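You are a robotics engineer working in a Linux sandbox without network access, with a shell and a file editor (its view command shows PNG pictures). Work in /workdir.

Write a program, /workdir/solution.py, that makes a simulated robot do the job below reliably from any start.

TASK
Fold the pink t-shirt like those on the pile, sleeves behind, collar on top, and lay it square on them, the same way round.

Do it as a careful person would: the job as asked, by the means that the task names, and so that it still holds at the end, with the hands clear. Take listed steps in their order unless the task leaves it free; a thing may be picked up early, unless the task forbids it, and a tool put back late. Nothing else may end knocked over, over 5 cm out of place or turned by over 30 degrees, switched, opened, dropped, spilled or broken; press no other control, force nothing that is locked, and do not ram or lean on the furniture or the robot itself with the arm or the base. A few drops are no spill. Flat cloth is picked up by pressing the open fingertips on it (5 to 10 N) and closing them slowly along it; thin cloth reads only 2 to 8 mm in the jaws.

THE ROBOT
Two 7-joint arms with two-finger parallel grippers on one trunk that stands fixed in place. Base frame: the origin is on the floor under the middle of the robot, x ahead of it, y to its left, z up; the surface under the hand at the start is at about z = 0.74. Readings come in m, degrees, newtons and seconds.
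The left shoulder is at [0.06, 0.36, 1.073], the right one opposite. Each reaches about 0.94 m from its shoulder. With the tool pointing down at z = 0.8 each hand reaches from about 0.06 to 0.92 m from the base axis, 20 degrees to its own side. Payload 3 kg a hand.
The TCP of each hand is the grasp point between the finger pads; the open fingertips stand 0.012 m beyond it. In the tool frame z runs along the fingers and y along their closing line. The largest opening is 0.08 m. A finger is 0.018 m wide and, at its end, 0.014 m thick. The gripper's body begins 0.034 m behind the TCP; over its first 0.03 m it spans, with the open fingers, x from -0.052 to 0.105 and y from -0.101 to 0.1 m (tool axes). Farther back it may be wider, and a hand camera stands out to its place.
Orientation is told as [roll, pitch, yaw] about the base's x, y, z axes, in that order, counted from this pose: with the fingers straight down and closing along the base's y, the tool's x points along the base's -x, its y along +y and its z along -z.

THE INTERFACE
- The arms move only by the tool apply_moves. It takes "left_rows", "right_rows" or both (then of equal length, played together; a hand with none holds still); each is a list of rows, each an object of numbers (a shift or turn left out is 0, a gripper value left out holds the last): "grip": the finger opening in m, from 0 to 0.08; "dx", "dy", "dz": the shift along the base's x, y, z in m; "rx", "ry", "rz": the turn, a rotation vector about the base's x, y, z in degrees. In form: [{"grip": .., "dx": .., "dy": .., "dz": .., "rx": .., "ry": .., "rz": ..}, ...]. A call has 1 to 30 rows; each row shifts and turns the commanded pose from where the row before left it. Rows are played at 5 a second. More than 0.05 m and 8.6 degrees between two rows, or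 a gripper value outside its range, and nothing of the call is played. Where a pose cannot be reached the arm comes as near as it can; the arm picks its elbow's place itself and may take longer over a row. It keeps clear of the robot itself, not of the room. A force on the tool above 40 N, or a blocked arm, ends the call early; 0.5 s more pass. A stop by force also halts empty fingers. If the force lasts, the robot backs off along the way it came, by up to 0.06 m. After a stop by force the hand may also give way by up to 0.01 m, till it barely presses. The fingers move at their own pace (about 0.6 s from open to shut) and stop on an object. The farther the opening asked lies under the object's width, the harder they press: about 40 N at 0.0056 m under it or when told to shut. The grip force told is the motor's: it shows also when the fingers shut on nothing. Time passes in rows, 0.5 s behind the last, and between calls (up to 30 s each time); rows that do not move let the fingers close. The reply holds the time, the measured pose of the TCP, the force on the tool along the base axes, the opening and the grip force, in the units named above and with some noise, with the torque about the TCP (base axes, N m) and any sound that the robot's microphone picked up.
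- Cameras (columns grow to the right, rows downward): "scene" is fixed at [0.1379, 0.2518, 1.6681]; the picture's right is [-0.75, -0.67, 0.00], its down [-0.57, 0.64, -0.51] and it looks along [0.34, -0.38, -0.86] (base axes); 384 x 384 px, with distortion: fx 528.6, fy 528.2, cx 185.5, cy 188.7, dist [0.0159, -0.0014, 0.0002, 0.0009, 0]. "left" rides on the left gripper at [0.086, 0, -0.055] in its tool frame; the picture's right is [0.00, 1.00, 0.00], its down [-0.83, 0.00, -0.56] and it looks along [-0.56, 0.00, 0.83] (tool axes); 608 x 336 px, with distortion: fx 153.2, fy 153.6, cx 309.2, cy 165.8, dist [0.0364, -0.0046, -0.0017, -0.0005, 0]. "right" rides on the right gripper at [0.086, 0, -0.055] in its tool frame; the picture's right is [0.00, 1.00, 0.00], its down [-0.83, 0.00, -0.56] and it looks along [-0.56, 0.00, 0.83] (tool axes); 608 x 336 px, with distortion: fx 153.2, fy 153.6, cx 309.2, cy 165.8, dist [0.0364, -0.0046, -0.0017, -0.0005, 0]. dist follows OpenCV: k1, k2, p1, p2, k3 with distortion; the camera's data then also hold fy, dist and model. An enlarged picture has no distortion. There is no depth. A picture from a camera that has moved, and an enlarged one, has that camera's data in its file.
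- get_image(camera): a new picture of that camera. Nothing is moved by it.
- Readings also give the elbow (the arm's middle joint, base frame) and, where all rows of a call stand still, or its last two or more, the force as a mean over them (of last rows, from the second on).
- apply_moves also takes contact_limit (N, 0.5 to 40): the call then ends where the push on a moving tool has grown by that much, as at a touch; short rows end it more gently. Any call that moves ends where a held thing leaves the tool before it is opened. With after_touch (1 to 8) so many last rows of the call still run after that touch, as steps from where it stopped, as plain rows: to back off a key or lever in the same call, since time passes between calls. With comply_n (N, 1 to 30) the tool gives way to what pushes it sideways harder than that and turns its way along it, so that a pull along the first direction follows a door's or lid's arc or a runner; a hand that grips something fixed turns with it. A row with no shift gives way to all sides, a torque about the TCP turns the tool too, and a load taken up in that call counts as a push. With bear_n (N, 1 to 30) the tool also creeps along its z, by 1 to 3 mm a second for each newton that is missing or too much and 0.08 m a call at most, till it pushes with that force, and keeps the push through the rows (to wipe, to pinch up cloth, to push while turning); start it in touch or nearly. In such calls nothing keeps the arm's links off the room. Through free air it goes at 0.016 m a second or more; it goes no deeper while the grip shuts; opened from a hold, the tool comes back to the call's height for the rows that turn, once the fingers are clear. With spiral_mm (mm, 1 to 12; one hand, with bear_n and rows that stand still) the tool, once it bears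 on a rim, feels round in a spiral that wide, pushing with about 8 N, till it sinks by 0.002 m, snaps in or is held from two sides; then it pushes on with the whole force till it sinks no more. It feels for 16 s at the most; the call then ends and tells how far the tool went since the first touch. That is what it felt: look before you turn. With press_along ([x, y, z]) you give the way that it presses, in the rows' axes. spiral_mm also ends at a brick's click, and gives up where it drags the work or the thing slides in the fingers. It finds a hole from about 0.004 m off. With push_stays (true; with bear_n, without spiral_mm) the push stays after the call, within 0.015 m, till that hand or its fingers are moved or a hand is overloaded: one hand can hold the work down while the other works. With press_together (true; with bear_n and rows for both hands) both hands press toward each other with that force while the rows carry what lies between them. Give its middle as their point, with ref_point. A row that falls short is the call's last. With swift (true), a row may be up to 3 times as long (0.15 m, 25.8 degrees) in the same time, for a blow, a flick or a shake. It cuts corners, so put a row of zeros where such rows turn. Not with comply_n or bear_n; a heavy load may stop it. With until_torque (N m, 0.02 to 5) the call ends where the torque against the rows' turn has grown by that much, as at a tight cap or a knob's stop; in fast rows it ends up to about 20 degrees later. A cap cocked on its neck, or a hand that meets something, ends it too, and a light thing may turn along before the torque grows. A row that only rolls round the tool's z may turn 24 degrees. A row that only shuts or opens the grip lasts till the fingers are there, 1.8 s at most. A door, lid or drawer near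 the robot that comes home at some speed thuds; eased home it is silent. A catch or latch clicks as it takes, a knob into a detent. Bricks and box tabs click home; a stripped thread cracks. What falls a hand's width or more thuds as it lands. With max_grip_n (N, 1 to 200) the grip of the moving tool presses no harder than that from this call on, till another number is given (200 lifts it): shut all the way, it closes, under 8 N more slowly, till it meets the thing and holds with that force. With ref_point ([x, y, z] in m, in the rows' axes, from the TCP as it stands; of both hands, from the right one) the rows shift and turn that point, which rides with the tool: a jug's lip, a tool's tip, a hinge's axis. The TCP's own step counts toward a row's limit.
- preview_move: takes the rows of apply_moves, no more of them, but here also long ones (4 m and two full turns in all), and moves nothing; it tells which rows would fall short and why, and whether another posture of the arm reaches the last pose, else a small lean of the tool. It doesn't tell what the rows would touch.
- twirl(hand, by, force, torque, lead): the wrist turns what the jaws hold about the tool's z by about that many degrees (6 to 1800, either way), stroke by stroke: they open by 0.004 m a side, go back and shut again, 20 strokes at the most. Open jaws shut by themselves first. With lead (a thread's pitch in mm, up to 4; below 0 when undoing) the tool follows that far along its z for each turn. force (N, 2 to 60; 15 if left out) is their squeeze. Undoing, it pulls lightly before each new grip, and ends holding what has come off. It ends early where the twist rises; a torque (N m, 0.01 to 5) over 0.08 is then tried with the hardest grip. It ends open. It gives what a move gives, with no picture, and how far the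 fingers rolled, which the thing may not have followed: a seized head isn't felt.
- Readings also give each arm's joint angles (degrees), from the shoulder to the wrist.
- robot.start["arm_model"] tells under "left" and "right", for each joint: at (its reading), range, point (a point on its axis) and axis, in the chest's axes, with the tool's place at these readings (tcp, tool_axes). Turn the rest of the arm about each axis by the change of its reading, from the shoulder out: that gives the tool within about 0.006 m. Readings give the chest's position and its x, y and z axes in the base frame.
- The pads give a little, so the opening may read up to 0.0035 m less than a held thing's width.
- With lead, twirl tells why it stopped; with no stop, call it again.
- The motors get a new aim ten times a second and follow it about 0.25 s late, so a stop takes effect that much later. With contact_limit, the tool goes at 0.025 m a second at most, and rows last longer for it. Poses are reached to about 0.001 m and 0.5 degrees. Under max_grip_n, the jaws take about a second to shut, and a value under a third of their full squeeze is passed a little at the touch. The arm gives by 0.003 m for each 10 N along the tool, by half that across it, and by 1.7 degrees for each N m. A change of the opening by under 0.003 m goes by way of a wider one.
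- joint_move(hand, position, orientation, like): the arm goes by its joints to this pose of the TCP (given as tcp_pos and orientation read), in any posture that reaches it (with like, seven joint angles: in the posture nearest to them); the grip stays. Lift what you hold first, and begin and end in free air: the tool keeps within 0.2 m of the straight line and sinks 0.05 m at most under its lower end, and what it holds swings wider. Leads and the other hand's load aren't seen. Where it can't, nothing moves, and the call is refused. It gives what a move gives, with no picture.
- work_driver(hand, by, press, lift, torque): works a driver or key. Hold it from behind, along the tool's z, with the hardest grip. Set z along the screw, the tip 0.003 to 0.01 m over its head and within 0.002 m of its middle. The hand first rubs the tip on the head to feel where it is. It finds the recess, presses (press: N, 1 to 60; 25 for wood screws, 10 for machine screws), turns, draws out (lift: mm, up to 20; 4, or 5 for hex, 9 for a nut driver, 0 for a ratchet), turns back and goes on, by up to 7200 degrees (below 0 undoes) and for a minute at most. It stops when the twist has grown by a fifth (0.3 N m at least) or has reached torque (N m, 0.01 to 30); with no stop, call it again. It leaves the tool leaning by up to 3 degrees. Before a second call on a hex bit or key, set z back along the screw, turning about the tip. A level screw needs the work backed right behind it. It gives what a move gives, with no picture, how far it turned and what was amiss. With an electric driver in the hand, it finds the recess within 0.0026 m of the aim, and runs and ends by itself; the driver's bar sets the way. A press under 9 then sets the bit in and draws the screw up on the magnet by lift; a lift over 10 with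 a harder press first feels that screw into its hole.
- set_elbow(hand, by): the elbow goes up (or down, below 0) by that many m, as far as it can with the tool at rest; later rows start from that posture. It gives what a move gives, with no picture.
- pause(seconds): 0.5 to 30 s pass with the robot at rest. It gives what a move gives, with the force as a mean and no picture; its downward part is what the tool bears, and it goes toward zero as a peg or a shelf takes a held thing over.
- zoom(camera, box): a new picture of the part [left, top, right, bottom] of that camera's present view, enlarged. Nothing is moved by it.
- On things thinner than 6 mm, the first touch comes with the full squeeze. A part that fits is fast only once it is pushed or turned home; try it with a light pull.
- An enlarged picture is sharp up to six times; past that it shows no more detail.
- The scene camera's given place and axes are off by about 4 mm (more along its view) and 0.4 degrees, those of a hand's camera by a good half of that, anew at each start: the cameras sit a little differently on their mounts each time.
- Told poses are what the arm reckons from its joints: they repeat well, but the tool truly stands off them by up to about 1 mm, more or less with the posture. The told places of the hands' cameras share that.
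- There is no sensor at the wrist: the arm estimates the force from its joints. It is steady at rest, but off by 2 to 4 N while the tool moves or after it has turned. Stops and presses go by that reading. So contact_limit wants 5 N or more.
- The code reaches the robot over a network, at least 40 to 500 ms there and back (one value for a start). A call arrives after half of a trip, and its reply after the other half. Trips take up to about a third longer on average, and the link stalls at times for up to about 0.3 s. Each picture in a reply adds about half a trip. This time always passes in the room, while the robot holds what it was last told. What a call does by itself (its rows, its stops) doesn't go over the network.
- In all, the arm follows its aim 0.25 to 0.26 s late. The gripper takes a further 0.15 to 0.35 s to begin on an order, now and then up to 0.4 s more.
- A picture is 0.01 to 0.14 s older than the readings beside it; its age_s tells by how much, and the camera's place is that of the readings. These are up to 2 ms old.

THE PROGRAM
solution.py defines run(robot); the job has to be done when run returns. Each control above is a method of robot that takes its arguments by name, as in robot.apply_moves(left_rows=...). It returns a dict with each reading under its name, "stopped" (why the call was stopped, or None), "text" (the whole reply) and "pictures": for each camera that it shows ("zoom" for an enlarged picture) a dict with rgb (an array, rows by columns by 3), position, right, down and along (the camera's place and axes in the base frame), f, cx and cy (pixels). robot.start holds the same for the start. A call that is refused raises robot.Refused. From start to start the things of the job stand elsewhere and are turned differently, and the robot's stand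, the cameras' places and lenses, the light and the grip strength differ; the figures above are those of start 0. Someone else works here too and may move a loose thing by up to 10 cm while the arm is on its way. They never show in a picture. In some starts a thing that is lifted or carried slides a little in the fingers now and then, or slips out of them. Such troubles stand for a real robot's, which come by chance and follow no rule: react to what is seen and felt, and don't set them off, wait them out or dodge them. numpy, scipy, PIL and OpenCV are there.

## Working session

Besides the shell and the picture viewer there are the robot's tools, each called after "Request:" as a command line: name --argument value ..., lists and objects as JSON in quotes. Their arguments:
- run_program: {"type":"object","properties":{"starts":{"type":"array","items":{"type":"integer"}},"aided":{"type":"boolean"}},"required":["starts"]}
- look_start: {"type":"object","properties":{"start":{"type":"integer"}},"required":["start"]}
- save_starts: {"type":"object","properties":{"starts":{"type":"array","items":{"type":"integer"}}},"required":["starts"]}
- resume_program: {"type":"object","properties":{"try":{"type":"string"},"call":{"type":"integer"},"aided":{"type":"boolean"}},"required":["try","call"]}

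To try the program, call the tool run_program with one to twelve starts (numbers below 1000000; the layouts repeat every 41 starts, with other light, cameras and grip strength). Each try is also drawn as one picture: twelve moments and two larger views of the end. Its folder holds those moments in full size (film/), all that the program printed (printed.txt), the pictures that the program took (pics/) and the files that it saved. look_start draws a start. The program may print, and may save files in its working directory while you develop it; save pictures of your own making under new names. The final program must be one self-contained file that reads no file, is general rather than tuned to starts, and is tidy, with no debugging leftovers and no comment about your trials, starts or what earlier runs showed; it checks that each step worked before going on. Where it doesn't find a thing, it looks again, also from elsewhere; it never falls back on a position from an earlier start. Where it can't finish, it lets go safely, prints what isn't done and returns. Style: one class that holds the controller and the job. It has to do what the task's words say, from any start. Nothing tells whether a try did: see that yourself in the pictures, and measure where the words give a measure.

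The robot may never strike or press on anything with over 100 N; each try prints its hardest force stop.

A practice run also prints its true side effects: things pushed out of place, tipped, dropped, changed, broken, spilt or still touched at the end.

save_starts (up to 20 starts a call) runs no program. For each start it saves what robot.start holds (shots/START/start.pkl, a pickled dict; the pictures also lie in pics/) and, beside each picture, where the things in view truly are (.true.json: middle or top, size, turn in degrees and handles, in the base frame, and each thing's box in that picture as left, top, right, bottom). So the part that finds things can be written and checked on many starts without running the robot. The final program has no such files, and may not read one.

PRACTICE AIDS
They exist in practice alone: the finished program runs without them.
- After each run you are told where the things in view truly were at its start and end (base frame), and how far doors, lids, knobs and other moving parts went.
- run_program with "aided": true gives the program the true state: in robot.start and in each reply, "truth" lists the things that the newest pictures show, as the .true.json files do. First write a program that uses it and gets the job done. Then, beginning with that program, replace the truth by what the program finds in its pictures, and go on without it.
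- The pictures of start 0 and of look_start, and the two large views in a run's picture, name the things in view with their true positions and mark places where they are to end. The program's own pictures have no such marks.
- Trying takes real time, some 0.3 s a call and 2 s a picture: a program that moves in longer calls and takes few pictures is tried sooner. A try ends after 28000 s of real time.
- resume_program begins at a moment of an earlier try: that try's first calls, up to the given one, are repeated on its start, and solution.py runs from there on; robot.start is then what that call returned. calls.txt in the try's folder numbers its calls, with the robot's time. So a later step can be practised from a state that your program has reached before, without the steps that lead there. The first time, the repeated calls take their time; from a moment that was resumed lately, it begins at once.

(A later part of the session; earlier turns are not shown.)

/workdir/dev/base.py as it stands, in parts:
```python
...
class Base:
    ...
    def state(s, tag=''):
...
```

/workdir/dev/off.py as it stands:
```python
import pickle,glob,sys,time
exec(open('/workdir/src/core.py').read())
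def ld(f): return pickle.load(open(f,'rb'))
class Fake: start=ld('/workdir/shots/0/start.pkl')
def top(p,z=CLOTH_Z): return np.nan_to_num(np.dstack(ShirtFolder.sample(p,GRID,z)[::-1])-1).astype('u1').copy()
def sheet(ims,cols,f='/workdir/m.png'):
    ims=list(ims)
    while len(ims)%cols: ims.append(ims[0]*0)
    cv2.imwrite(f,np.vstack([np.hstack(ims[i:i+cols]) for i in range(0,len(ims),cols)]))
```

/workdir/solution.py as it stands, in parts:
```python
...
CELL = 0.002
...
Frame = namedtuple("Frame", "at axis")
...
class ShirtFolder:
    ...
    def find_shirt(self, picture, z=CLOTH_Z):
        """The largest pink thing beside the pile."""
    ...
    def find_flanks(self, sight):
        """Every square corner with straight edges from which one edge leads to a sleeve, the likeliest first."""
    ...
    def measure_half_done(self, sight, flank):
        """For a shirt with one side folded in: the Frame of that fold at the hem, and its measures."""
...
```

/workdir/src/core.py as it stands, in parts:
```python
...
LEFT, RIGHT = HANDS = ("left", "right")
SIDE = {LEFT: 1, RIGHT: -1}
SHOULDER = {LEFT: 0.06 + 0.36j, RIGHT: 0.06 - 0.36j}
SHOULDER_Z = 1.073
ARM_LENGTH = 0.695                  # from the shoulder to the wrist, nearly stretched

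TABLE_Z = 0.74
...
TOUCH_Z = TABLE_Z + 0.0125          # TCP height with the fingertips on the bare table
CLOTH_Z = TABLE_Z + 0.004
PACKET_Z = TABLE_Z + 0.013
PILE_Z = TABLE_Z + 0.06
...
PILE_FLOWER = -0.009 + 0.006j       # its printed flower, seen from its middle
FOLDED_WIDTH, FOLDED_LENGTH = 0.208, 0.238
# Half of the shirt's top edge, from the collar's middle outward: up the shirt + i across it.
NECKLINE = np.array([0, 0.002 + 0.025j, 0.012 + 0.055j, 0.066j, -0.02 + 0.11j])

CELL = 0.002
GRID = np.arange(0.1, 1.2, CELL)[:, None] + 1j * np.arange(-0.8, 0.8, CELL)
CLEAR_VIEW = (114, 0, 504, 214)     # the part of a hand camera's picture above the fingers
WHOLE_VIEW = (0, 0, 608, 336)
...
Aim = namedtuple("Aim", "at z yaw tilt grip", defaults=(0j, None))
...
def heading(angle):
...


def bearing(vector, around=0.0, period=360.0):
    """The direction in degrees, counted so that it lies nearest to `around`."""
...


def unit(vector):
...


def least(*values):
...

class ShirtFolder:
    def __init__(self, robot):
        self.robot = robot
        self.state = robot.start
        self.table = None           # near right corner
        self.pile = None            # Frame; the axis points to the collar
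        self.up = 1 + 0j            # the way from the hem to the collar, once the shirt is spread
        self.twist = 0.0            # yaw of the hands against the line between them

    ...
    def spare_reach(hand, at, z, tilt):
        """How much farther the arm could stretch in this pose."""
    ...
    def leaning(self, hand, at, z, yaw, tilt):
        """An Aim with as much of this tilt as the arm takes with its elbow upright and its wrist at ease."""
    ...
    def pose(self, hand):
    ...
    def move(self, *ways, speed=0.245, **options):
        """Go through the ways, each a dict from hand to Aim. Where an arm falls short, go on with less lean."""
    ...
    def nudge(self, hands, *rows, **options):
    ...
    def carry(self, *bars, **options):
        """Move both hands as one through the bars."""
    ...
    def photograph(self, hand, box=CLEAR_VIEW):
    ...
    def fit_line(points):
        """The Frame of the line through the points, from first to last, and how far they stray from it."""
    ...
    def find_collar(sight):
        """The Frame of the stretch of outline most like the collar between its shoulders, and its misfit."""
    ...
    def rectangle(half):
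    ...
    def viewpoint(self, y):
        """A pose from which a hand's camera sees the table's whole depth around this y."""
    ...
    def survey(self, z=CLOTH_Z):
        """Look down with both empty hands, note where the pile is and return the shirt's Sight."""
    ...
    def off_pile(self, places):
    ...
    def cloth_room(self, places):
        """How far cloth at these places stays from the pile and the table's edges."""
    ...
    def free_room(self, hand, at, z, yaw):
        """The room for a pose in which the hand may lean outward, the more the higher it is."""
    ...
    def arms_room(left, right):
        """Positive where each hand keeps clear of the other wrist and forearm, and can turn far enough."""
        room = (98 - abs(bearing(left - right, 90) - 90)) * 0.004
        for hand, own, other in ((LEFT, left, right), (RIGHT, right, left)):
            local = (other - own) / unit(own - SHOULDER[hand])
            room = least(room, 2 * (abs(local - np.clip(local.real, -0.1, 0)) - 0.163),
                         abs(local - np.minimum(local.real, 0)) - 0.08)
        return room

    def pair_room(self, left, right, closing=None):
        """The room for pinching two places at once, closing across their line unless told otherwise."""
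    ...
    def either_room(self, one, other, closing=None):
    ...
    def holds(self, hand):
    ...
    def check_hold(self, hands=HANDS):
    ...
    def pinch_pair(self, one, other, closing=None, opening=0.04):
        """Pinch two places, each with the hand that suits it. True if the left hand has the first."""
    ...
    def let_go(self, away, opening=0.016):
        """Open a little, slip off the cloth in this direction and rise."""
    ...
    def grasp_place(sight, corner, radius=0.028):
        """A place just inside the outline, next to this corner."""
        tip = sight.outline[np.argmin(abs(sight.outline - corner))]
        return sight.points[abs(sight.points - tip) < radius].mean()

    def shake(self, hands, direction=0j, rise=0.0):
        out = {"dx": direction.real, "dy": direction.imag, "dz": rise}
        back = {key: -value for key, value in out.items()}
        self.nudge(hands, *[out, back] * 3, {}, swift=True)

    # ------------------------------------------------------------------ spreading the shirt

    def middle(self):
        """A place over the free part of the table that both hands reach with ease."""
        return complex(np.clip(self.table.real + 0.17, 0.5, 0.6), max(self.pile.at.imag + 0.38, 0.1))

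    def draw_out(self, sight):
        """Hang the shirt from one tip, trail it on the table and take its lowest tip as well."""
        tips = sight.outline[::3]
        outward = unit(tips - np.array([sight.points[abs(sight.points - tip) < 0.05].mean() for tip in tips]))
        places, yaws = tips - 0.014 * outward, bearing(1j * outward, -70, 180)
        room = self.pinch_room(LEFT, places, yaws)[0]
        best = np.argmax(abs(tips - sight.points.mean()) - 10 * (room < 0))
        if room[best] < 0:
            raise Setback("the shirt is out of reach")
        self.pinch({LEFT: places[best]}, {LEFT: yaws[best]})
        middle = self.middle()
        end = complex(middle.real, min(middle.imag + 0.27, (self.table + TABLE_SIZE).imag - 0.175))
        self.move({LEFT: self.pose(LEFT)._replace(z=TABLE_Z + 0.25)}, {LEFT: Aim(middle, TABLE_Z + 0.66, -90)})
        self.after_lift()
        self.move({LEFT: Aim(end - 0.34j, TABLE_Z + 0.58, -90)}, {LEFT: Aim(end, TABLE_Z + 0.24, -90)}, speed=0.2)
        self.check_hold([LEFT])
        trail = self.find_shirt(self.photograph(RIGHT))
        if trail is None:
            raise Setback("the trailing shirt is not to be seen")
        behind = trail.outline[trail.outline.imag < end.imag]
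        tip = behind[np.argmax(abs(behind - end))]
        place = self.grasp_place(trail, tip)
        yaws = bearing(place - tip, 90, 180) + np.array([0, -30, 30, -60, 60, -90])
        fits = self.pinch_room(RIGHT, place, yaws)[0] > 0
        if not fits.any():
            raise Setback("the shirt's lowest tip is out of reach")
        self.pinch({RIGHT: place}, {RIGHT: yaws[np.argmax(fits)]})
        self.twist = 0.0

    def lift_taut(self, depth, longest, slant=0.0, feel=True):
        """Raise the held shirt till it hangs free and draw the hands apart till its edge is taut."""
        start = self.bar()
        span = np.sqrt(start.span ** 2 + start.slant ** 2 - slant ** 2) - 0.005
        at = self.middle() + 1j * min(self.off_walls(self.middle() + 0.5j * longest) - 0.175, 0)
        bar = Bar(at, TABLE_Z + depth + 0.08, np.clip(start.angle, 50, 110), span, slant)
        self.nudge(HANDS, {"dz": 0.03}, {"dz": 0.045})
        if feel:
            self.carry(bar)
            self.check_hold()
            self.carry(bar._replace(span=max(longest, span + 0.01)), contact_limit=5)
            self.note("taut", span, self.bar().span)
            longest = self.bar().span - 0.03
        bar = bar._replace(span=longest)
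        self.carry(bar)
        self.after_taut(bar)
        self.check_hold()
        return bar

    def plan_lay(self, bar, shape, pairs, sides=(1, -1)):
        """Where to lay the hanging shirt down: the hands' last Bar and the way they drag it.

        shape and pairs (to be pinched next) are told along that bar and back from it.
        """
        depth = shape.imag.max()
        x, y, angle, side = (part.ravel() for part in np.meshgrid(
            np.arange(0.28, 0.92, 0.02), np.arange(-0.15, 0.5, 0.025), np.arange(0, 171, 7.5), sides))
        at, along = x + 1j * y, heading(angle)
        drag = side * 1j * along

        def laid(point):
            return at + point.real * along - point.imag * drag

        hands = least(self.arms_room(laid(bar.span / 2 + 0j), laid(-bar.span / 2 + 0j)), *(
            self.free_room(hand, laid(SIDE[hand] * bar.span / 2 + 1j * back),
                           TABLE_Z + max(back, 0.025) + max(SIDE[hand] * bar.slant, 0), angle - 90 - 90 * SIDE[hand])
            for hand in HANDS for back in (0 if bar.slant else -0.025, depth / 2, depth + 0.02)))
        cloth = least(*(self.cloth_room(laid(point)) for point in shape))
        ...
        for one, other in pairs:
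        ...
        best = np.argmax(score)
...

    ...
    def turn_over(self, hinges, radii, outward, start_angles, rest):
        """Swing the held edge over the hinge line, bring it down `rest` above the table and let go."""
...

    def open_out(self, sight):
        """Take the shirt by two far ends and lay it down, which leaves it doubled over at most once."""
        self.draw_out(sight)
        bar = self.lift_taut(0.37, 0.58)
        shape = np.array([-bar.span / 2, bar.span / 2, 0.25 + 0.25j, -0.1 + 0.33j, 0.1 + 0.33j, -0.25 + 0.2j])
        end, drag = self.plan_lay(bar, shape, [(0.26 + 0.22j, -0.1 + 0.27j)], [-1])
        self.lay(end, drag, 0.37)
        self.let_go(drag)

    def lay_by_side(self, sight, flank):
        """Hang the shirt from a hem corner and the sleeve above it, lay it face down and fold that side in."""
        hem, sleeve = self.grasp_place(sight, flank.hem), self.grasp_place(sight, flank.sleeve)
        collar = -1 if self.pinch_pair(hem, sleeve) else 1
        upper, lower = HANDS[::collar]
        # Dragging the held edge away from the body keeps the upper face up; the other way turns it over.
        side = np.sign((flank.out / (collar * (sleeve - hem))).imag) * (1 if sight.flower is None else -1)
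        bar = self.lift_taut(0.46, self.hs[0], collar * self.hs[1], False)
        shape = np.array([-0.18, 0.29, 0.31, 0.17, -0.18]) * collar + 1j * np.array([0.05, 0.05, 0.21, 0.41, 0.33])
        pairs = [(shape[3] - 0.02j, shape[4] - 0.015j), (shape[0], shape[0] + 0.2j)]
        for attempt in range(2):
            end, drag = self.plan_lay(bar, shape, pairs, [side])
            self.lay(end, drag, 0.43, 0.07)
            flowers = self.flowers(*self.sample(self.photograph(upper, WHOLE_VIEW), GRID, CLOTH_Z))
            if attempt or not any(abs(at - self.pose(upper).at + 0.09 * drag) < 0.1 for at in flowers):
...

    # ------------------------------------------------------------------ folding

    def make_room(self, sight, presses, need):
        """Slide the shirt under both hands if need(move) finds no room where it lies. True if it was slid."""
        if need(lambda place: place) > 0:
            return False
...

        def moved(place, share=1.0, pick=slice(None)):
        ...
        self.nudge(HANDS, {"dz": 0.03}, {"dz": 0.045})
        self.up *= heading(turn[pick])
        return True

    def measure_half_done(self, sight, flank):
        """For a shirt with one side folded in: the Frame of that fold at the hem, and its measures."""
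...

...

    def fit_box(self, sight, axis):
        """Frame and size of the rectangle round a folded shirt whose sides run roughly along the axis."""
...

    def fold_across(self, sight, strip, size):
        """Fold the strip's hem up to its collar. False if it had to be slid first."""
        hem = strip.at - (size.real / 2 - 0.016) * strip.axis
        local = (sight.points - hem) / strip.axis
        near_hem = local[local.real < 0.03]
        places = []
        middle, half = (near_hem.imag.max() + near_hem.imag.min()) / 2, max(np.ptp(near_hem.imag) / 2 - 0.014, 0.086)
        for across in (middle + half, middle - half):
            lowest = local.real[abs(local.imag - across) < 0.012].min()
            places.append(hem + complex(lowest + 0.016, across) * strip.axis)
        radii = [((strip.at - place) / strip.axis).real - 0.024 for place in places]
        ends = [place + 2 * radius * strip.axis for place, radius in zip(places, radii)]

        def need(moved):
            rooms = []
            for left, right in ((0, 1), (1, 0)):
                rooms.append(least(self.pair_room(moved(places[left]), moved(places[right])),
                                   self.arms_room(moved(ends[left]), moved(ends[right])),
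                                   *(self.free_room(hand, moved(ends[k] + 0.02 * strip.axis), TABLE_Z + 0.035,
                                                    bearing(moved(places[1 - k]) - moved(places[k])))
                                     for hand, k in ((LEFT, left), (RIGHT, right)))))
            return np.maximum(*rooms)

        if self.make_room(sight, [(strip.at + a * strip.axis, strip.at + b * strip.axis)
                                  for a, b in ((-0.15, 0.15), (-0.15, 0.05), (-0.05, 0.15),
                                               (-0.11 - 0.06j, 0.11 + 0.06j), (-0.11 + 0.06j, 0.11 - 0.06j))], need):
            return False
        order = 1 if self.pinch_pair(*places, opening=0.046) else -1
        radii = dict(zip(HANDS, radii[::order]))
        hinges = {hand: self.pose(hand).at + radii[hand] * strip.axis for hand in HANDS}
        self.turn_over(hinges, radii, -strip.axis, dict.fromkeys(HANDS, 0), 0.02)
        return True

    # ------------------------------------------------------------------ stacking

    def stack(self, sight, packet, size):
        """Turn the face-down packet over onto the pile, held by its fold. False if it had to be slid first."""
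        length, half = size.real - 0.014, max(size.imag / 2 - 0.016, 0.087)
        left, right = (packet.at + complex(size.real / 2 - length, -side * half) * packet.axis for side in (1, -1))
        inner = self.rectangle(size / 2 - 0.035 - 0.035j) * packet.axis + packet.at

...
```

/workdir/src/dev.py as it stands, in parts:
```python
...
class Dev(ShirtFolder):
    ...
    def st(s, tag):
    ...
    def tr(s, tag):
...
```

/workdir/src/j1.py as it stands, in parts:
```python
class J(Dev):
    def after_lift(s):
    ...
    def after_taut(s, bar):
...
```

View /workdir/m.png

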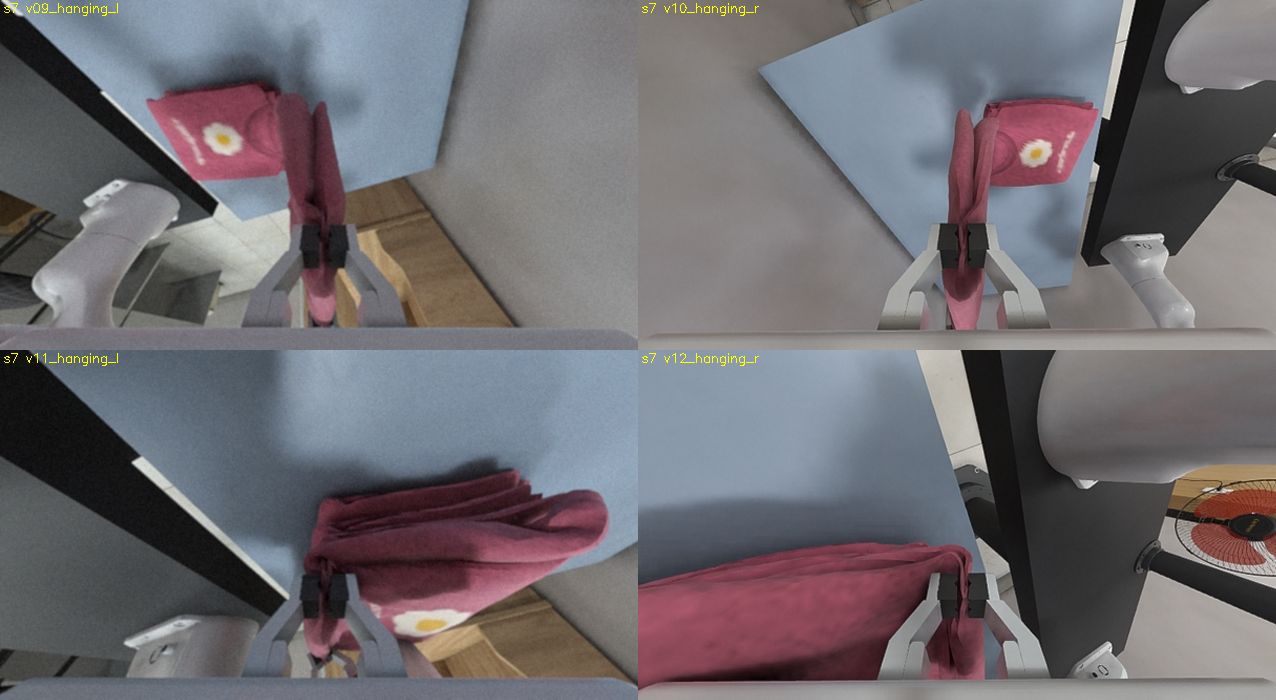

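View /workdir/runs/022_start7/film.png

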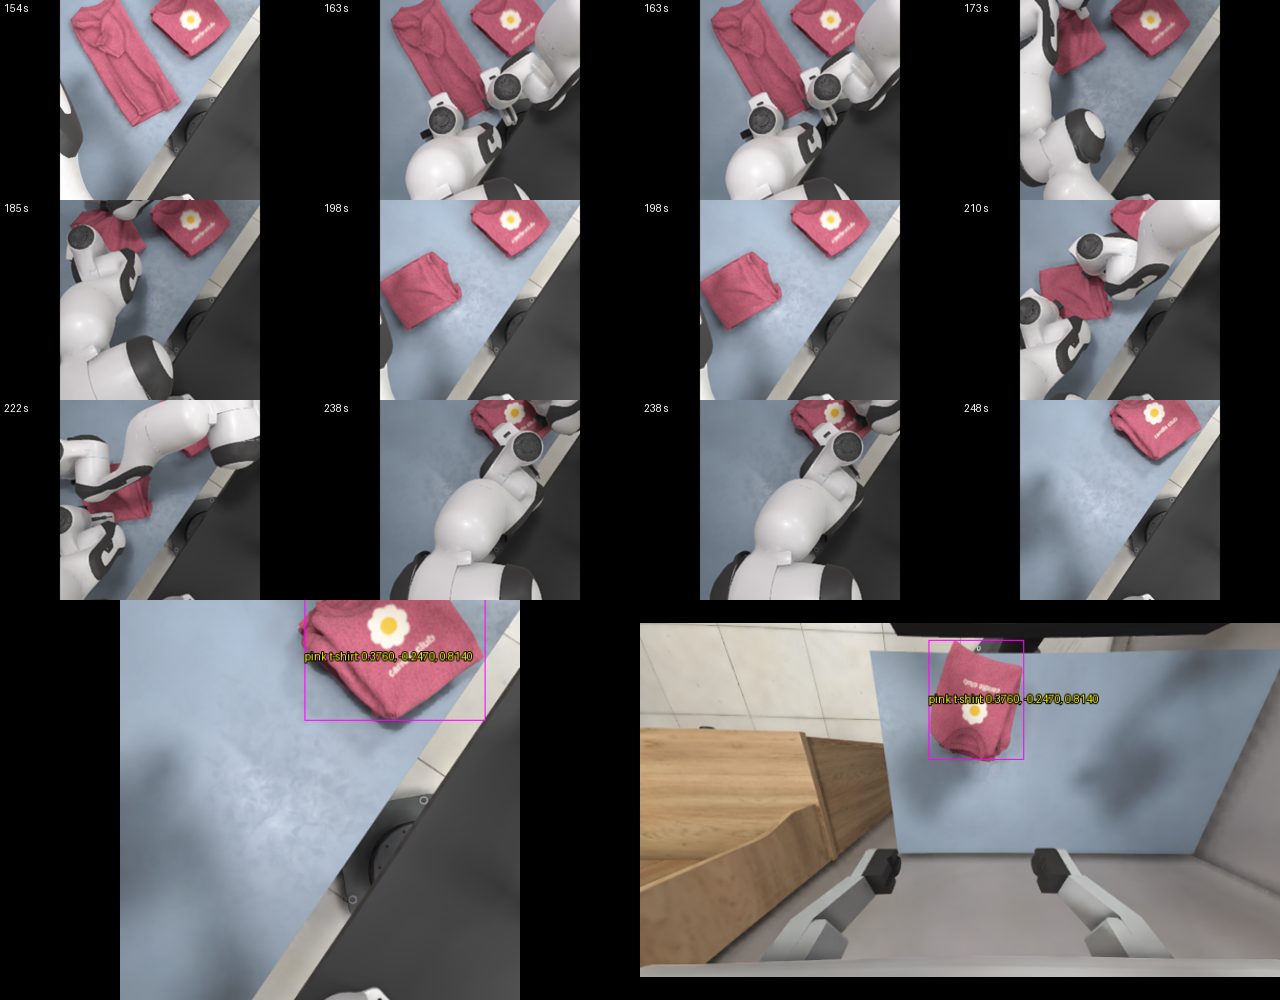

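```bash
cd /workdir && cat > dev/half.py <<'EOF'
exec(open('/workdir/dev/off.py').read())
for f in sys.argv[1:]:
    p=ld(f); s=ShirtFolder(Fake); s.table=p.get('table')
    if not p.get('pile'): continue
    s.pile=Frame(*p['pile']); si=s.find_shirt(p)
    if si is None or len(si.points)*CELL**2<0.115: continue
    s.note=lambda *a: print(f[5:-13],round(len(si.points)*CELL**2,3),si.flower is not None,*[np.round(x,4) if not isinstance(x,str) else '' for x in a])
    for fl in s.find_flanks(si)[:1]: s.measure_half_done(si,fl)
EOF
python3 dev/half.py runs/01[56]_start*/v*survey_l.pkl; grep -n "turn_over(hinges\|radii\b" runs/016_start7/solution.py | head
```

```text
016_start0/v08 0.144 False  0.0015 0.0063 0.4904 [0.248  0.2854 0.3897 0.1359] -7.1261
016_start1/v08 0.132 False  0.0011 0.0065 0.5011 [0.1861 0.2464 0.3778 0.1379] -11.5402
016_start2/v10 0.121 False  0.0142 0.0111 0.412 [0.2543 0.2655 0.3509 0.2454] 23.9588
016_start4/v07 0.141 True  0.0012 0.0051 0.4909 [0.2625 0.2743 0.3853 0.1356] 10.1482
016_start4/v10 0.127 False  0.002 0.0098 0.3983 [0.291  0.2654 0.3617 0.2715] 25.633
016_start5/v07 0.136 True  0.0018 0.0087 0.4438 [0.2555 0.2682 0.377  0.2355] 23.4105
016_start7/v08 0.139 False  0.0011 0.0057 0.4909 [0.2657 0.2732 0.3725 0.1261] -7.2668
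016_start8/v07 0.134 False  0.0096 0.0116 0.4428 [0.2528 0.287  0.3853 0.121 ] -13.0185
016_start8/v10 0.125 True  0.0025 0.0099 0.4378 [0.2677 0.2716 0.3239 0.1132] 4.0871
016_start9/v08 0.133 False  0.0063 0.0115 0.3294 [0.2545 0.2808 0.3667 0.0016] 81.3488
470:    def turn_over(self, hinges, radii, outward, start_angles, rest):
477:                way[hand] = Aim(hinges[hand] + outward * radii[hand] * np.cos(angle),
478:                                TOUCH_Z + rest * angle / np.pi + 0.78 * radii[hand] * np.sin(angle),
502:        self.turn_over(hinges, {upper: 0.125, lower: 0.048}, drag, {upper: 65, lower: 20}, 0.015)
```

```bash
cd /workdir && cp src/core.py dev/core_022.py && python3 - <<'EOF'
s=open('src/core.py').read()
# arms room with splay
s=s.replace('''room = least(room, 2 * (abs(local - np.clip(local.real, -0.1, 0)) - 0.163),''','''room = least(room, 2 * (abs(local - np.clip(local.real, -0.1, 0)) - 0.135),''')
s=s.replace('FOLDED_WIDTH, FOLDED_LENGTH = 0.208, 0.238\n','''# The folded strip tapers, so that its lower half stays hidden under the upper one.
TOP_WIDTH, HEM_WIDTH = 0.204, 0.178
''')
s=s.replace('''        self.up = 1 + 0j            # the way from the hem to the collar, once the shirt is spread
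''','''        self.up = None              # the way from the hem to the collar, once folding has begun
        self.halved = False         # whether the hem has been folded up
        self.lays = 0               # how often in a row the shirt was laid down by its side
''')
old=s[s.index('    def shake(self'):s.index('    # ------------------------------------------------------------------ spreading')]
s=s.replace(old,'').replace('        self.after_lift()\n','').replace('        self.after_taut(bar)\n','')
old=s[s.index('    def plan_lay(self'):s.index('    def turn_over(self')]
new='''    def plan_lay(self, bar, shape, pairs, side):
        """Where to lay the hanging shirt down: the hands' last Bar, the way they drag it and how far.

        shape and pairs (to be pinched next) are told along that bar and back from it.
        """
        depth = shape.imag.max()
        x, y, angle = (part.ravel() for part in np.meshgrid(
            np.arange(0.28, 0.92, 0.01), np.arange(-0.15, 0.5, 0.02), np.arange(0, 181, 5)))
        at, along = x + 1j * y, heading(angle)
        drag = side * 1j * along

        def laid(point):
            return at + point.real * along - point.imag * drag

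        def hands(back):
            places = {hand: laid(SIDE[hand] * bar.span / 2 + 1j * back) for hand in HANDS}
            z = TABLE_Z + np.clip(back + 0.03, 0.025, depth + 0.04)
            return least(self.arms_room(*places.values()), *(
                self.free_room(hand, places[hand], z, angle - 90 - 90 * SIDE[hand]) for hand in HANDS))

        strokes = depth + np.arange(-0.06, 0.141, 0.02)
        starts = np.array([np.minimum(hands(back), self.off_pile(laid(1j * back)) - 0.15) for back in strokes])
        stroke = strokes[np.maximum(np.cumprod(starts > 0, axis=0).sum(axis=0) - 1, 0)]
        room = least(hands(-0.025), hands(depth / 2), starts[0])
        cloth = least(*(self.cloth_room(laid(point)) for point in shape))
        score = 8 * np.minimum(room, 0) + np.minimum(room, 0.01) + 3 * np.minimum(cloth, 0.015) + 0.5 * stroke
        for one, other in pairs:
            score += 0.6 * np.minimum(self.either_room(laid(one), laid(other)), 0.02)
        score -= 0.05 * abs(laid(shape.mean()) - self.middle()) + 2e-4 * abs(angle - 80)
        best = np.argmax(score)
        self.note("lay", at[best], angle[best], side, "room", room[best], "cloth", cloth[best], "stroke", stroke[best])
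        return bar._replace(at=at[best], z=TOUCH_Z + 0.013, angle=angle[best]), drag[best], stroke[best]

    def lay(self, bar, shape, pairs, side):
        """Lower the hanging shirt on a slope so that it trails out flat, and let go."""
        end, drag, stroke = self.plan_lay(bar, shape, pairs, side)
        depth = shape.imag.max()
        slope = [(stroke, depth + 0.02, 1, 0), (stroke, depth - 0.03, 1, 0), (0.1, 0.065, 0.4, 15),
                 (0.04, 0.015, 0.1, 25), (0, 0, 0, 25)]
        self.carry(*(end._replace(at=end.at - back * drag, z=end.z + height, slant=share * bar.slant,
                                  tilt=-drag * np.radians(lean)) for back, height, share, lean in slope), speed=0.2)
        self.check_hold()
        self.let_go(drag)

'''
s=s.replace(old,new)
old=s[s.index('    def turn_over(self'):s.index('    # ------------------------------------------------------------------ folding')]
new='''    def open_out(self, sight):
        """Take the shirt by two far ends and lay it down, which leaves it doubled over at most once."""
        self.lays = 0
        self.draw_out(sight)
        bar = self.lift_taut(0.37, 0.58)
        shape = np.array([-bar.span / 2, bar.span / 2, 0.25 + 0.25j, -0.1 + 0.33j, 0.1 + 0.33j, -0.25 + 0.2j])
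        self.lay(bar, shape, [(0.26 + 0.22j, -0.1 + 0.27j)], -1)

    def lay_by_side(self, sight, flank):
        """Hang the shirt from a hem corner and the sleeve above it, and lay it out face down."""
        hem, sleeve = self.grasp_place(sight, flank.hem), self.grasp_place(sight, flank.sleeve)
        inner = [flank.hem + along * flank.up - 0.05 * flank.out for along in (0.05, 0.33)]
        if self.make_room(sight, [inner], lambda moved: self.either_room(moved(hem), moved(sleeve))):
            return
        self.lays += 1
        collar = -1 if self.pinch_pair(hem, sleeve) else 1
        # Dragging the held edge away from the body keeps the upper face up; the other way turns it over.
        side = np.sign((flank.out / (collar * (sleeve - hem))).imag) * (1 if sight.flower is None else -1)
        bar = self.lift_taut(0.46, self.hs[0], collar * self.hs[1], False)
        shape = collar * np.array([-0.18, 0.18, 0.27, 0.24, 0.06, -0.26]) + 1j * np.array([0, 0, 0.21, 0.32, 0.47, 0.32])
        self.lay(bar, shape, [shape[:2], shape[-2:] - 0.03j], side)

'''
s=s.replace(old,new)
s=s.replace('if need(lambda place: place) > 0:','if need(lambda place: place) > -0.008:')
s=s.replace('''        self.up *= heading(turn[pick])
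''','''        self.up = self.up and self.up * heading(turn[pick])
''')
old=s[s.index('    def measure_half_done(self'):s.index('    def fit_box(self')]
new='''    def turn_over(self, radii, outward, rest):
        """Swing the held edge over on these radii, bring it down `rest` above the table and let go."""
        start = {hand: self.pose(hand) for hand in HANDS}
        self.move(*({hand: self.leaning(hand, aim.at - outward * radius * (1 - np.cos(np.pi * share)),
                                        TOUCH_Z + rest * share + 0.78 * radius * np.sin(np.pi * share),
                                        aim.yaw, outward * np.radians(25) * max(2 * share - 1, 0))
                     for (hand, aim), radius in zip(start.items(), radii)} for share in np.linspace(0, 1, 8)[1:]),
                  speed=0.16)
        self.check_hold()
        self.let_go(-outward)

    def plan_side_fold(self, sight, flanks):
        """If the shirt lies smooth on its face with a side still out: that Flank and the Frame of its fold."""
        collar, misfit = self.find_collar(sight)
        area = len(sight.points) * CELL ** 2
        plans = []
        for flank in flanks:
            up = unit(collar.at - flank.hem + 0.17 * flank.out)
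            out = flank.out * up / flank.up
            along, across = ((sight.outline - collar.at) / up).real, ((sight.outline - collar.at) / out).real
            length, reach = ((collar.at - flank.hem) / up).real, ((flank.sleeve - collar.at) / out).real
            far = (across < 0) & (along > -0.42) & (along < -0.06)
            if far.sum() < 100:
                continue
            edge, stray = self.fit_line(sight.outline[far][np.argsort(along[far])])
            half = ((collar.at - edge.at) / edge.axis * up / out).real
            self.note("side", area, misfit, "L", length, "reach", reach, -across.min(), "skew",
                      float(bearing(collar.axis / up)), float(bearing(flank.up / up)), "stray", stray, "half", half,
                      "hemw", ((flank.hem - edge.at) / edge.axis * up / out).real, sight.flower is not None)
            if (sight.flower is not None or misfit > 0.0078 or length < 0.44 or abs(reach - 0.25) > 0.03
                    or abs(bearing(collar.axis / up)) > 12):
                continue
            if area > 0.162 and len(flanks) > 1:
                low, high = flank.hem - (0.17 - HEM_WIDTH / 2) * out, collar.at + TOP_WIDTH / 2 * out
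            elif area > 0.122 and stray < 0.004 and abs(half - TOP_WIDTH / 2) < 0.022:
                low = edge.at + ((flank.hem - edge.at) / edge.axis).real * edge.axis + HEM_WIDTH * out
                high = collar.at + (np.clip(2 * half, TOP_WIDTH - 0.008, TOP_WIDTH + 0.012) - half) * out
            else:
                continue
            plans.append((flank, Frame(low, unit(high - low))))
        return max(plans, key=lambda plan: self.either_room(plan[0].hem, plan[0].sleeve), default=None)

    def fold_side(self, sight, flank, fold):
        """Fold one side in, with its sleeve."""
        out = flank.out * fold.axis / flank.up
        places = [self.grasp_place(sight, corner) for corner in (flank.hem, flank.sleeve)]
        # Pinching draws the whole shirt a little toward the hands, and the bend takes up cloth.
        radii = [((place - fold.at) / out).real - 0.02 for place in places]
        ends = [place - 2 * radius * out for place, radius in zip(places, radii)]

        def need(moved):
            closing = moved(out) - moved(0j)
            return np.minimum(self.either_room(*map(moved, places), closing),
                              self.either_room(*map(moved, ends), closing) + 0.02)

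        self.up = fold.axis
        if not self.make_room(sight, fold.at - 0.095 * out + (0.24 + PRESSES) * fold.axis, need):
            self.turn_over(radii if self.pinch_pair(*places, out) else radii[::-1], out, 0.015)

'''
s=s.replace(old,new)
s=s.replace('''
CELL = 0.002''','''# Pairs of places at which to press on the shirt to slide it, from its middle.
PRESSES = np.array([[-0.15, 0.15], [-0.15, 0.05], [-0.05, 0.15],
                    [-0.12 - 0.05j, 0.12 + 0.06j], [-0.12 + 0.05j, 0.12 - 0.06j]])

CELL = 0.002''')
old=s[s.index('    def fold_across(self'):]
new='''    def fold_across(self, sight, strip, size):
        """Fold the strip's hem up to its collar."""
        local = (sight.points - strip.at) / strip.axis
        hem = local[local.real < 0.045 - size.real / 2].imag
        middle, half = (hem.max() + hem.min()) / 2, max(np.ptp(hem) / 2 - 0.016, 0.074)
        corners = np.array([complex(local.real[abs(local.imag - across) < 0.012].min() + 0.016, across)
                            for across in (middle + half, middle - half)])
        radii = -corners.real - 0.024
        places, ends = strip.at + corners * strip.axis, strip.at + (corners + 2 * radii + 0.02) * strip.axis

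        def room(left, right, left_end, right_end):
            angle = bearing(left - right, 90)
            return least(self.pair_room(left, right), self.arms_room(left_end, right_end),
                         self.free_room(LEFT, left_end, TABLE_Z + 0.05, angle - 180),
                         self.free_room(RIGHT, right_end, TABLE_Z + 0.05, angle))

        def need(moved):
            # With its collar toward the robot, the packet needs no turning before it is stacked.
            away, toward = (room(*map(moved, [*places[::order], *ends[::order]])) for order in (1, -1))
            return np.where(toward > -0.003, 0.02 + toward / 4, np.maximum(toward, np.minimum(away, 0)))

        if not self.make_room(sight, strip.at + PRESSES * strip.axis, need):
            in_order = self.pinch_pair(*places, opening=0.046)
            self.halved = True
            self.turn_over(radii if in_order else radii[::-1], -strip.axis, 0.02)

    # ------------------------------------------------------------------ stacking

    def stack(self, sight, packet, size):
        """Turn the face-down packet over onto the pile, held by its fold. False if it had to be slid first."""
        half = max(size.imag / 2 - 0.022, 0.075)
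        left, right = (packet.at + complex(0.014 - size.real / 2, -side * half) * packet.axis for side in (1, -1))
        inner = self.rectangle(size / 2 - 0.045 - 0.04j) * packet.axis + packet.at

        def need(moved):
            astray = abs(bearing(moved(left) - moved(right), 90) - 90)
            return np.where(astray < 60, self.pair_room(moved(left), moved(right)),
                            -0.001 * astray - 0.2 * abs(moved(packet.at) - self.middle()))

        if self.make_room(sight, [inner[::2], inner[1::2]], need):
            return False
        self.pinch_pair(left, right, opening=0.05)
        start, length = self.bar(), size.real - 0.032
        top = PILE_Z + length + 0.06
        self.carry(*(start._replace(at=start.at + length * (1 - np.cos(angle)) * packet.axis,
                                    z=start.z + length * np.sin(angle)) for angle in np.radians([20, 40, 60])),
                   start._replace(at=start.at + 0.7 * length * packet.axis, z=top), speed=0.15)
        self.check_hold()
        axis = self.pile.axis
        end = start._replace(at=self.pile.at + (size.real / 2 - length) * axis, angle=bearing(1j * axis, 90))

        def over_pile(back, height, lean=0):
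            """The hands on their way, drawn aside where the left one would not reach."""
            places = end.at + (back + 1j * np.arange(0, 0.15, 0.002)) * axis
            lefts = places + 0.5j * end.span * axis
            spare = self.spare_reach(LEFT, lefts, PILE_Z + height, np.radians(55) * unit(lefts - SHOULDER[LEFT]))
            self.note("aside", back, np.argmax(spare > 0) * 0.002) if spare[0] <= 0 else None
            return end._replace(at=places[np.argmax(spare > 0)], z=PILE_Z + height, tilt=np.radians(lean) * axis)

        self.carry(over_pile(length + 0.04, top - PILE_Z), speed=0.15)
        self.check_hold()
        self.hanging()
        self.carry(over_pile(length + 0.04, length + 0.005), over_pile(length, length - 0.008),
                   over_pile(0.08, 0.08, 15), over_pile(0.03, 0.042, 25), over_pile(0, 0.03, 25), speed=0.1)
        self.check_hold()
        self.let_go(-axis, 0.03)
        return True

    def check_stack(self):
        """Look straight down on the pile. True if the shirt lies square on it with nothing sticking out."""
        self.move({LEFT: self.viewpoint(0.17), RIGHT: Aim(self.pile.at, 1.18, bearing(1j * self.pile.axis, 90), grip=0.08)})
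        picture = self.photograph(RIGHT)
        return True

    # ------------------------------------------------------------------ the job

    def step(self):
        """Look at the shirt and do what it needs next. True once it lies on the pile."""
        sight = self.survey(PACKET_Z if self.halved else CLOTH_Z)
        if self.up:
            box, size = self.fit_box(sight, self.up)
            fill = len(sight.points) * CELL ** 2 / (size.real * size.imag)
            self.note("box", box.at, float(bearing(box.axis)), size, fill)
            if fill > 0.85 and abs(size.imag - 0.208) < 0.024:
                self.up = box.axis
                if self.halved and abs(size.real - 0.243) < 0.022:
                    return self.stack(sight, box, size) and self.check_stack()
                if size.real > 0.46:
                    return self.fold_across(sight, box, size)
        self.up, self.halved = None, False
        flanks = self.find_flanks(sight)
        plan = self.plan_side_fold(sight, flanks)
        if plan:
            return self.fold_side(sight, *plan)
        if flanks and self.lays < 4:
            return self.lay_by_side(sight, max(flanks, key=lambda flank: min(self.either_room(flank.hem, flank.sleeve), -0.02)))
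        return self.open_out(sight)

    def let_go_safely(self):
        """Put down whatever the hands hold in the middle of the table, open them and raise them."""
        now = {hand: self.pose(hand) for hand in HANDS}
        high = [hand for hand in HANDS if self.holds(hand) and now[hand].z > PILE_Z + 0.02]
        try:
            if high:
                shift = self.middle() + 0.08 + 0.08j - np.mean([now[hand].at for hand in high])
                over = {hand: Aim(aim.at + shift, max(aim.z, TABLE_Z + 0.4), aim.yaw) for hand, aim in now.items()}
                self.move(over, {hand: aim._replace(z=TABLE_Z + 0.1) for hand, aim in over.items()})
        except (Setback, self.robot.Refused):
            pass
        self.nudge(HANDS, {"grip": 0.06}, {"dz": 0.045}, {"dz": 0.045})

    def work(self):
        trouble = "the shirt would not fold neatly"
        while self.state["t"] < self.limit:
            try:
                if self.step():
                    return
            except (Setback, self.robot.Refused) as setback:
                trouble = setback
                self.note("SETBACK", setback)
                self.let_go_safely()
        print("The shirt is not folded and stacked:", trouble)

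    def note(self, *a):
        pass
'''
s=s.replace(old,new)
s=s.replace('ARM_LENGTH = 0.695 ','ARM_LENGTH = 0.705 ')
open('src/core.py','w').write(s)
EOF
cat > src/j5.py <<'EOF'
class J(Dev):
    limit = 260
    def hanging(s):
        s.st('hanging'); s.photograph(RIGHT, WHOLE_VIEW); s.tr(' ')
    def lay_by_side(s, *a):
        s.var += 1; s.hs = [(0.33, 0.06), (0.33, 0.0), (0.315, 0.03)][s.var % 3]; s.note('HS', s.hs); return super().lay_by_side(*a)
    def job(s):
        s.var = round(s.state['right_tcp_pos'][0] * 1e4 + s.state['pictures']['scene']['f'] * 10) if 'scene' in s.state['pictures'] else 0
        s.work(); s.tr('end')
def run(robot): J(robot).job()
EOF
cat src/core.py src/dev.py src/j5.py > solution.py; for f in runs/01[2-6]_start*/v*_l.pkl runs/01[2-4]_start*/v*left.pkl; do echo $f; done | wc -l
python3 dev/fake.py runs/016_start7/v09_survey_r.pkl runs/016_start7/v01_survey_l.pkl runs/016_start7/v04_survey_l.pkl runs/016_start7/v08_survey_l.pkl runs/017_start7/v03_survey_l.pkl 2>&1 | tail -40
```

```text
73
[22 t=37 w=1] side 0.107 0.014 L 0.382 reach 0.11 0.123 skew 6.449 -22.444 stray 0.002 half 0.107 hemw 0.268 False
[22 t=37 w=1] HS (0.33, 0.0)
[25 t=43 w=1] pinch l:[0.5565,0.4459,0.7533] [0,0,-106] q[2,0,0,49] F[0,0,0] o=0.003 r:[0.4589,0.1098,0.7533] [0,0,74] q[15,5,0,58] F[0,0,0] o=0.003
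[27 t=47 w=1] lay (0.45+0.37j) 25 1.0 room 0.0 cloth 0.057 stroke 0.47
[33 t=61 w=1] survey v06 area 0.139 table (0.23-0.562j) pile (0.406-0.249j) -16.0
[33 t=61 w=1] side 0.139 0.006 L 0.481 reach 0.255 0.12 skew -3.693 1.433 stray 0.001 half 0.125 hemw 0.267 False
[33 t=61 w=1] HS (0.315, 0.03)
[36 t=67 w=1] pinch l:[0.7716,0.3305,0.7533] [0,0,-119] q[2,0,0,49] F[0,0,0] o=0.003 r:[0.6072,0.0302,0.7533] [0,0,61] q[15,5,0,58] F[0,0,0] o=0.003
[38 t=71 w=2] lay (0.66+0.09j) 40 -1.0 room 0.003 cloth 0.025 stroke 0.41
[44 t=84 w=2] survey v08 area 0.097 table (0.23-0.562j) pile (0.406-0.249j) -16.0
[47 t=91 w=2] pinch l:[0.5571,0.0441,0.7533] [0,0,-150] q[2,0,0,49] F[0,0,0] o=0.003 r:[0.57,-0.28,1.27] [0,18,0] q[15,5,0,58] F[0,0,0] o=0.08
[53 t=105 w=2] pinch l:[0.5,0.4015,0.98] [0,0,-90] q[2,0,0,49] F[0,0,0] o=0.003 r:[0.602,0.0292,0.7533] [0,0,123] q[15,5,0,58] F[0,0,0] o=0.003
[56 t=109 w=2] taut 0.443 0.58
[57 t=110 w=3] lay (0.72+0.15j) 80 -1 room 0.008 cloth 0.063 stroke 0.39
[63 t=121 w=3] survey v11 area 0.033 table (0.23-0.562j) pile (0.406-0.249j) -16.0
[66 t=126 w=3] pinch l:[0.4733,0.2169,0.7533] [0,0,-23] q[2,0,0,49] F[0,0,0] o=0.003 r:[0.57,-0.28,1.27] [0,18,0] q[15,5,0,58] F[0,0,0] o=0.08
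[72 t=140 w=3] pinch l:[0.5,0.4015,0.98] [0,0,-90] q[2,0,0,49] F[0,0,0] o=0.003 r:[0.602,0.0292,0.7533] [0,0,123] q[15,5,0,58] F[0,0,0] o=0.003
[75 t=144 w=3] taut 0.443 0.58
[76 t=145 w=3] lay (0.72+0.15j) 80 -1 room 0.008 cloth 0.063 stroke 0.39
[82 t=157 w=3] survey v14 area 0.107 table (0.23-0.562j) pile (0.406-0.249j) -16.0
[82 t=157 w=3] side 0.107 0.014 L 0.382 reach 0.11 0.123 skew 6.449 -22.444 stray 0.002 half 0.107 hemw 0.268 False
[82 t=157 w=3] HS (0.33, 0.06)
[85 t=162 w=3] pinch l:[0.5565,0.4459,0.7533] [0,0,-106] q[2,0,0,49] F[0,0,0] o=0.003 r:[0.4589,0.1098,0.7533] [0,0,74] q[15,5,0,58] F[0,0,0] o=0.003
[87 t=166 w=4] lay (0.45+0.37j) 25 1.0 room 0.0 cloth 0.057 stroke 0.47
[94 t=181 w=4] survey v16 area 0.139 table (0.23-0.562j) pile (0.406-0.249j) -16.0
[94 t=181 w=4] side 0.139 0.006 L 0.481 reach 0.255 0.12 skew -3.693 1.433 stray 0.001 half 0.125 hemw 0.267 False
[94 t=181 w=4] HS (0.33, 0.0)
[97 t=187 w=4] pinch l:[0.7716,0.3305,0.7533] [0,0,-119] q[2,0,0,49] F[0,0,0] o=0.003 r:[0.6072,0.0302,0.7533] [0,0,61] q[15,5,0,58] F[0,0,0] o=0.003
[99 t=191 w=5] lay (0.64+0.07j) 30 -1.0 room 0.0 cloth 0.025 stroke 0.41
[105 t=205 w=5] survey v18 area 0.097 table (0.23-0.562j) pile (0.406-0.249j) -16.0
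[108 t=212 w=5] pinch l:[0.5571,0.0441,0.7533] [0,0,-150] q[2,0,0,49] F[0,0,0] o=0.003 r:[0.57,-0.28,1.27] [0,18,0] q[15,5,0,58] F[0,0,0] o=0.08
[114 t=225 w=5] pinch l:[0.5,0.4015,0.98] [0,0,-90] q[2,0,0,49] F[0,0,0] o=0.003 r:[0.602,0.0292,0.7533] [0,0,123] q[15,5,0,58] F[0,0,0] o=0.003
[117 t=230 w=5] taut 0.443 0.58
[118 t=230 w=5] lay (0.72+0.15j) 80 -1 room 0.008 cloth 0.063 stroke 0.39
[124 t=242 w=5] survey v21 area 0.033 table (0.23-0.562j) pile (0.406-0.249j) -16.0
[127 t=247 w=5] pinch l:[0.4733,0.2169,0.7533] [0,0,-23] q[2,0,0,49] F[0,0,0] o=0.003 r:[0.57,-0.28,1.27] [0,18,0] q[15,5,0,58] F[0,0,0] o=0.08
[133 t=260 w=5] pinch l:[0.5,0.4015,0.98] [0,0,-90] q[2,0,0,49] F[0,0,0] o=0.003 r:[0.602,0.0292,0.7533] [0,0,123] q[15,5,0,58] F[0,0,0] o=0.003
[136 t=265 w=5] taut 0.443 0.58
[137 t=266 w=6] lay (0.72+0.15j) 80 -1 room 0.008 cloth 0.063 stroke 0.39
The shirt is not folded and stacked: the shirt would not fold neatly
```

```bash
cd /workdir && sed -i 's/(stroke, depth - 0.03, 1, 0)/(stroke - 0.015, depth - 0.03, 1, 0)/' src/core.py && cat src/core.py src/dev.py src/j5.py > solution.py && cat > dev/flat.py <<'EOF'
exec(open('/workdir/dev/off.py').read())
for f in sys.argv[1:]:
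    p=ld(f); s=ShirtFolder(Fake); s.table=p.get('table') or .23-.6j
    s.pile=Frame(*(p.get('pile') or (0.423-0.375j,heading(7)))); si=s.find_shirt(p)
    if si is None or len(si.points)*CELL**2<0.145: continue
    s.note=lambda *a: print(f[5:-4],*[np.round(x,4) if not isinstance(x,str) else x for x in a])
    print(s.plan_side_fold(si,s.find_flanks(si)) is not None)
EOF
python3 dev/flat.py runs/01[2-6]_start*/v*_l.pkl runs/0[01][0-9]_start*/v*left.pkl 2>&1 | tail -20
```

```text
False
False
False
False
False
Traceback (most recent call last):
  File "/workdir/dev/flat.py", line 7, in <module>
    print(s.plan_side_fold(si,s.find_flanks(si)) is not None)
          ~~~~~~~~~~~~~~~~^^^^^^^^^^^^^^^^^^^^^^
  File "<string>", line 688, in plan_side_fold
  File "/workdir/dev/flat.py", line 6, in <lambda>
    s.note=lambda *a: print(f[5:-4],*[np.round(x,4) if not isinstance(x,str) else x for x in a])
                                      ~~~~~~~~^^^^^
numpy._core._exceptions._UFuncOutputCastingError: Cannot cast ufunc 'multiply' output from dtype('float64') to dtype('bool') with casting rule 'same_kind'
```

```bash
cd /workdir && sed -i 's/isinstance(x,str)/isinstance(x,(str,bool))/' dev/flat.py; python3 dev/flat.py runs/01[2-6]_start*/v*_l.pkl runs/0[01][0-9]_start*/v*left.pkl 2>&1 | grep -v '^False' | tail
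```

```text
008_start3/v01_flatzleft side 0.1626 0.0073 L 0.4561 reach 0.26 0.1887 skew -4.4778 0.5933 stray 0.015 half 0.1541 hemw 0.3355 False
012_start3/v01_flatzleft side 0.1542 0.0105 L 0.3719 reach 0.1025 0.3247 skew -8.0095 18.4755 stray 0.0434 half 0.298 hemw 0.3588 True
012_start3/v01_flatzleft side 0.1542 0.0105 L 0.4788 reach 0.3212 0.1672 skew -7.0946 26.0691 stray 0.0205 half 0.0765 hemw 0.2967 True
```

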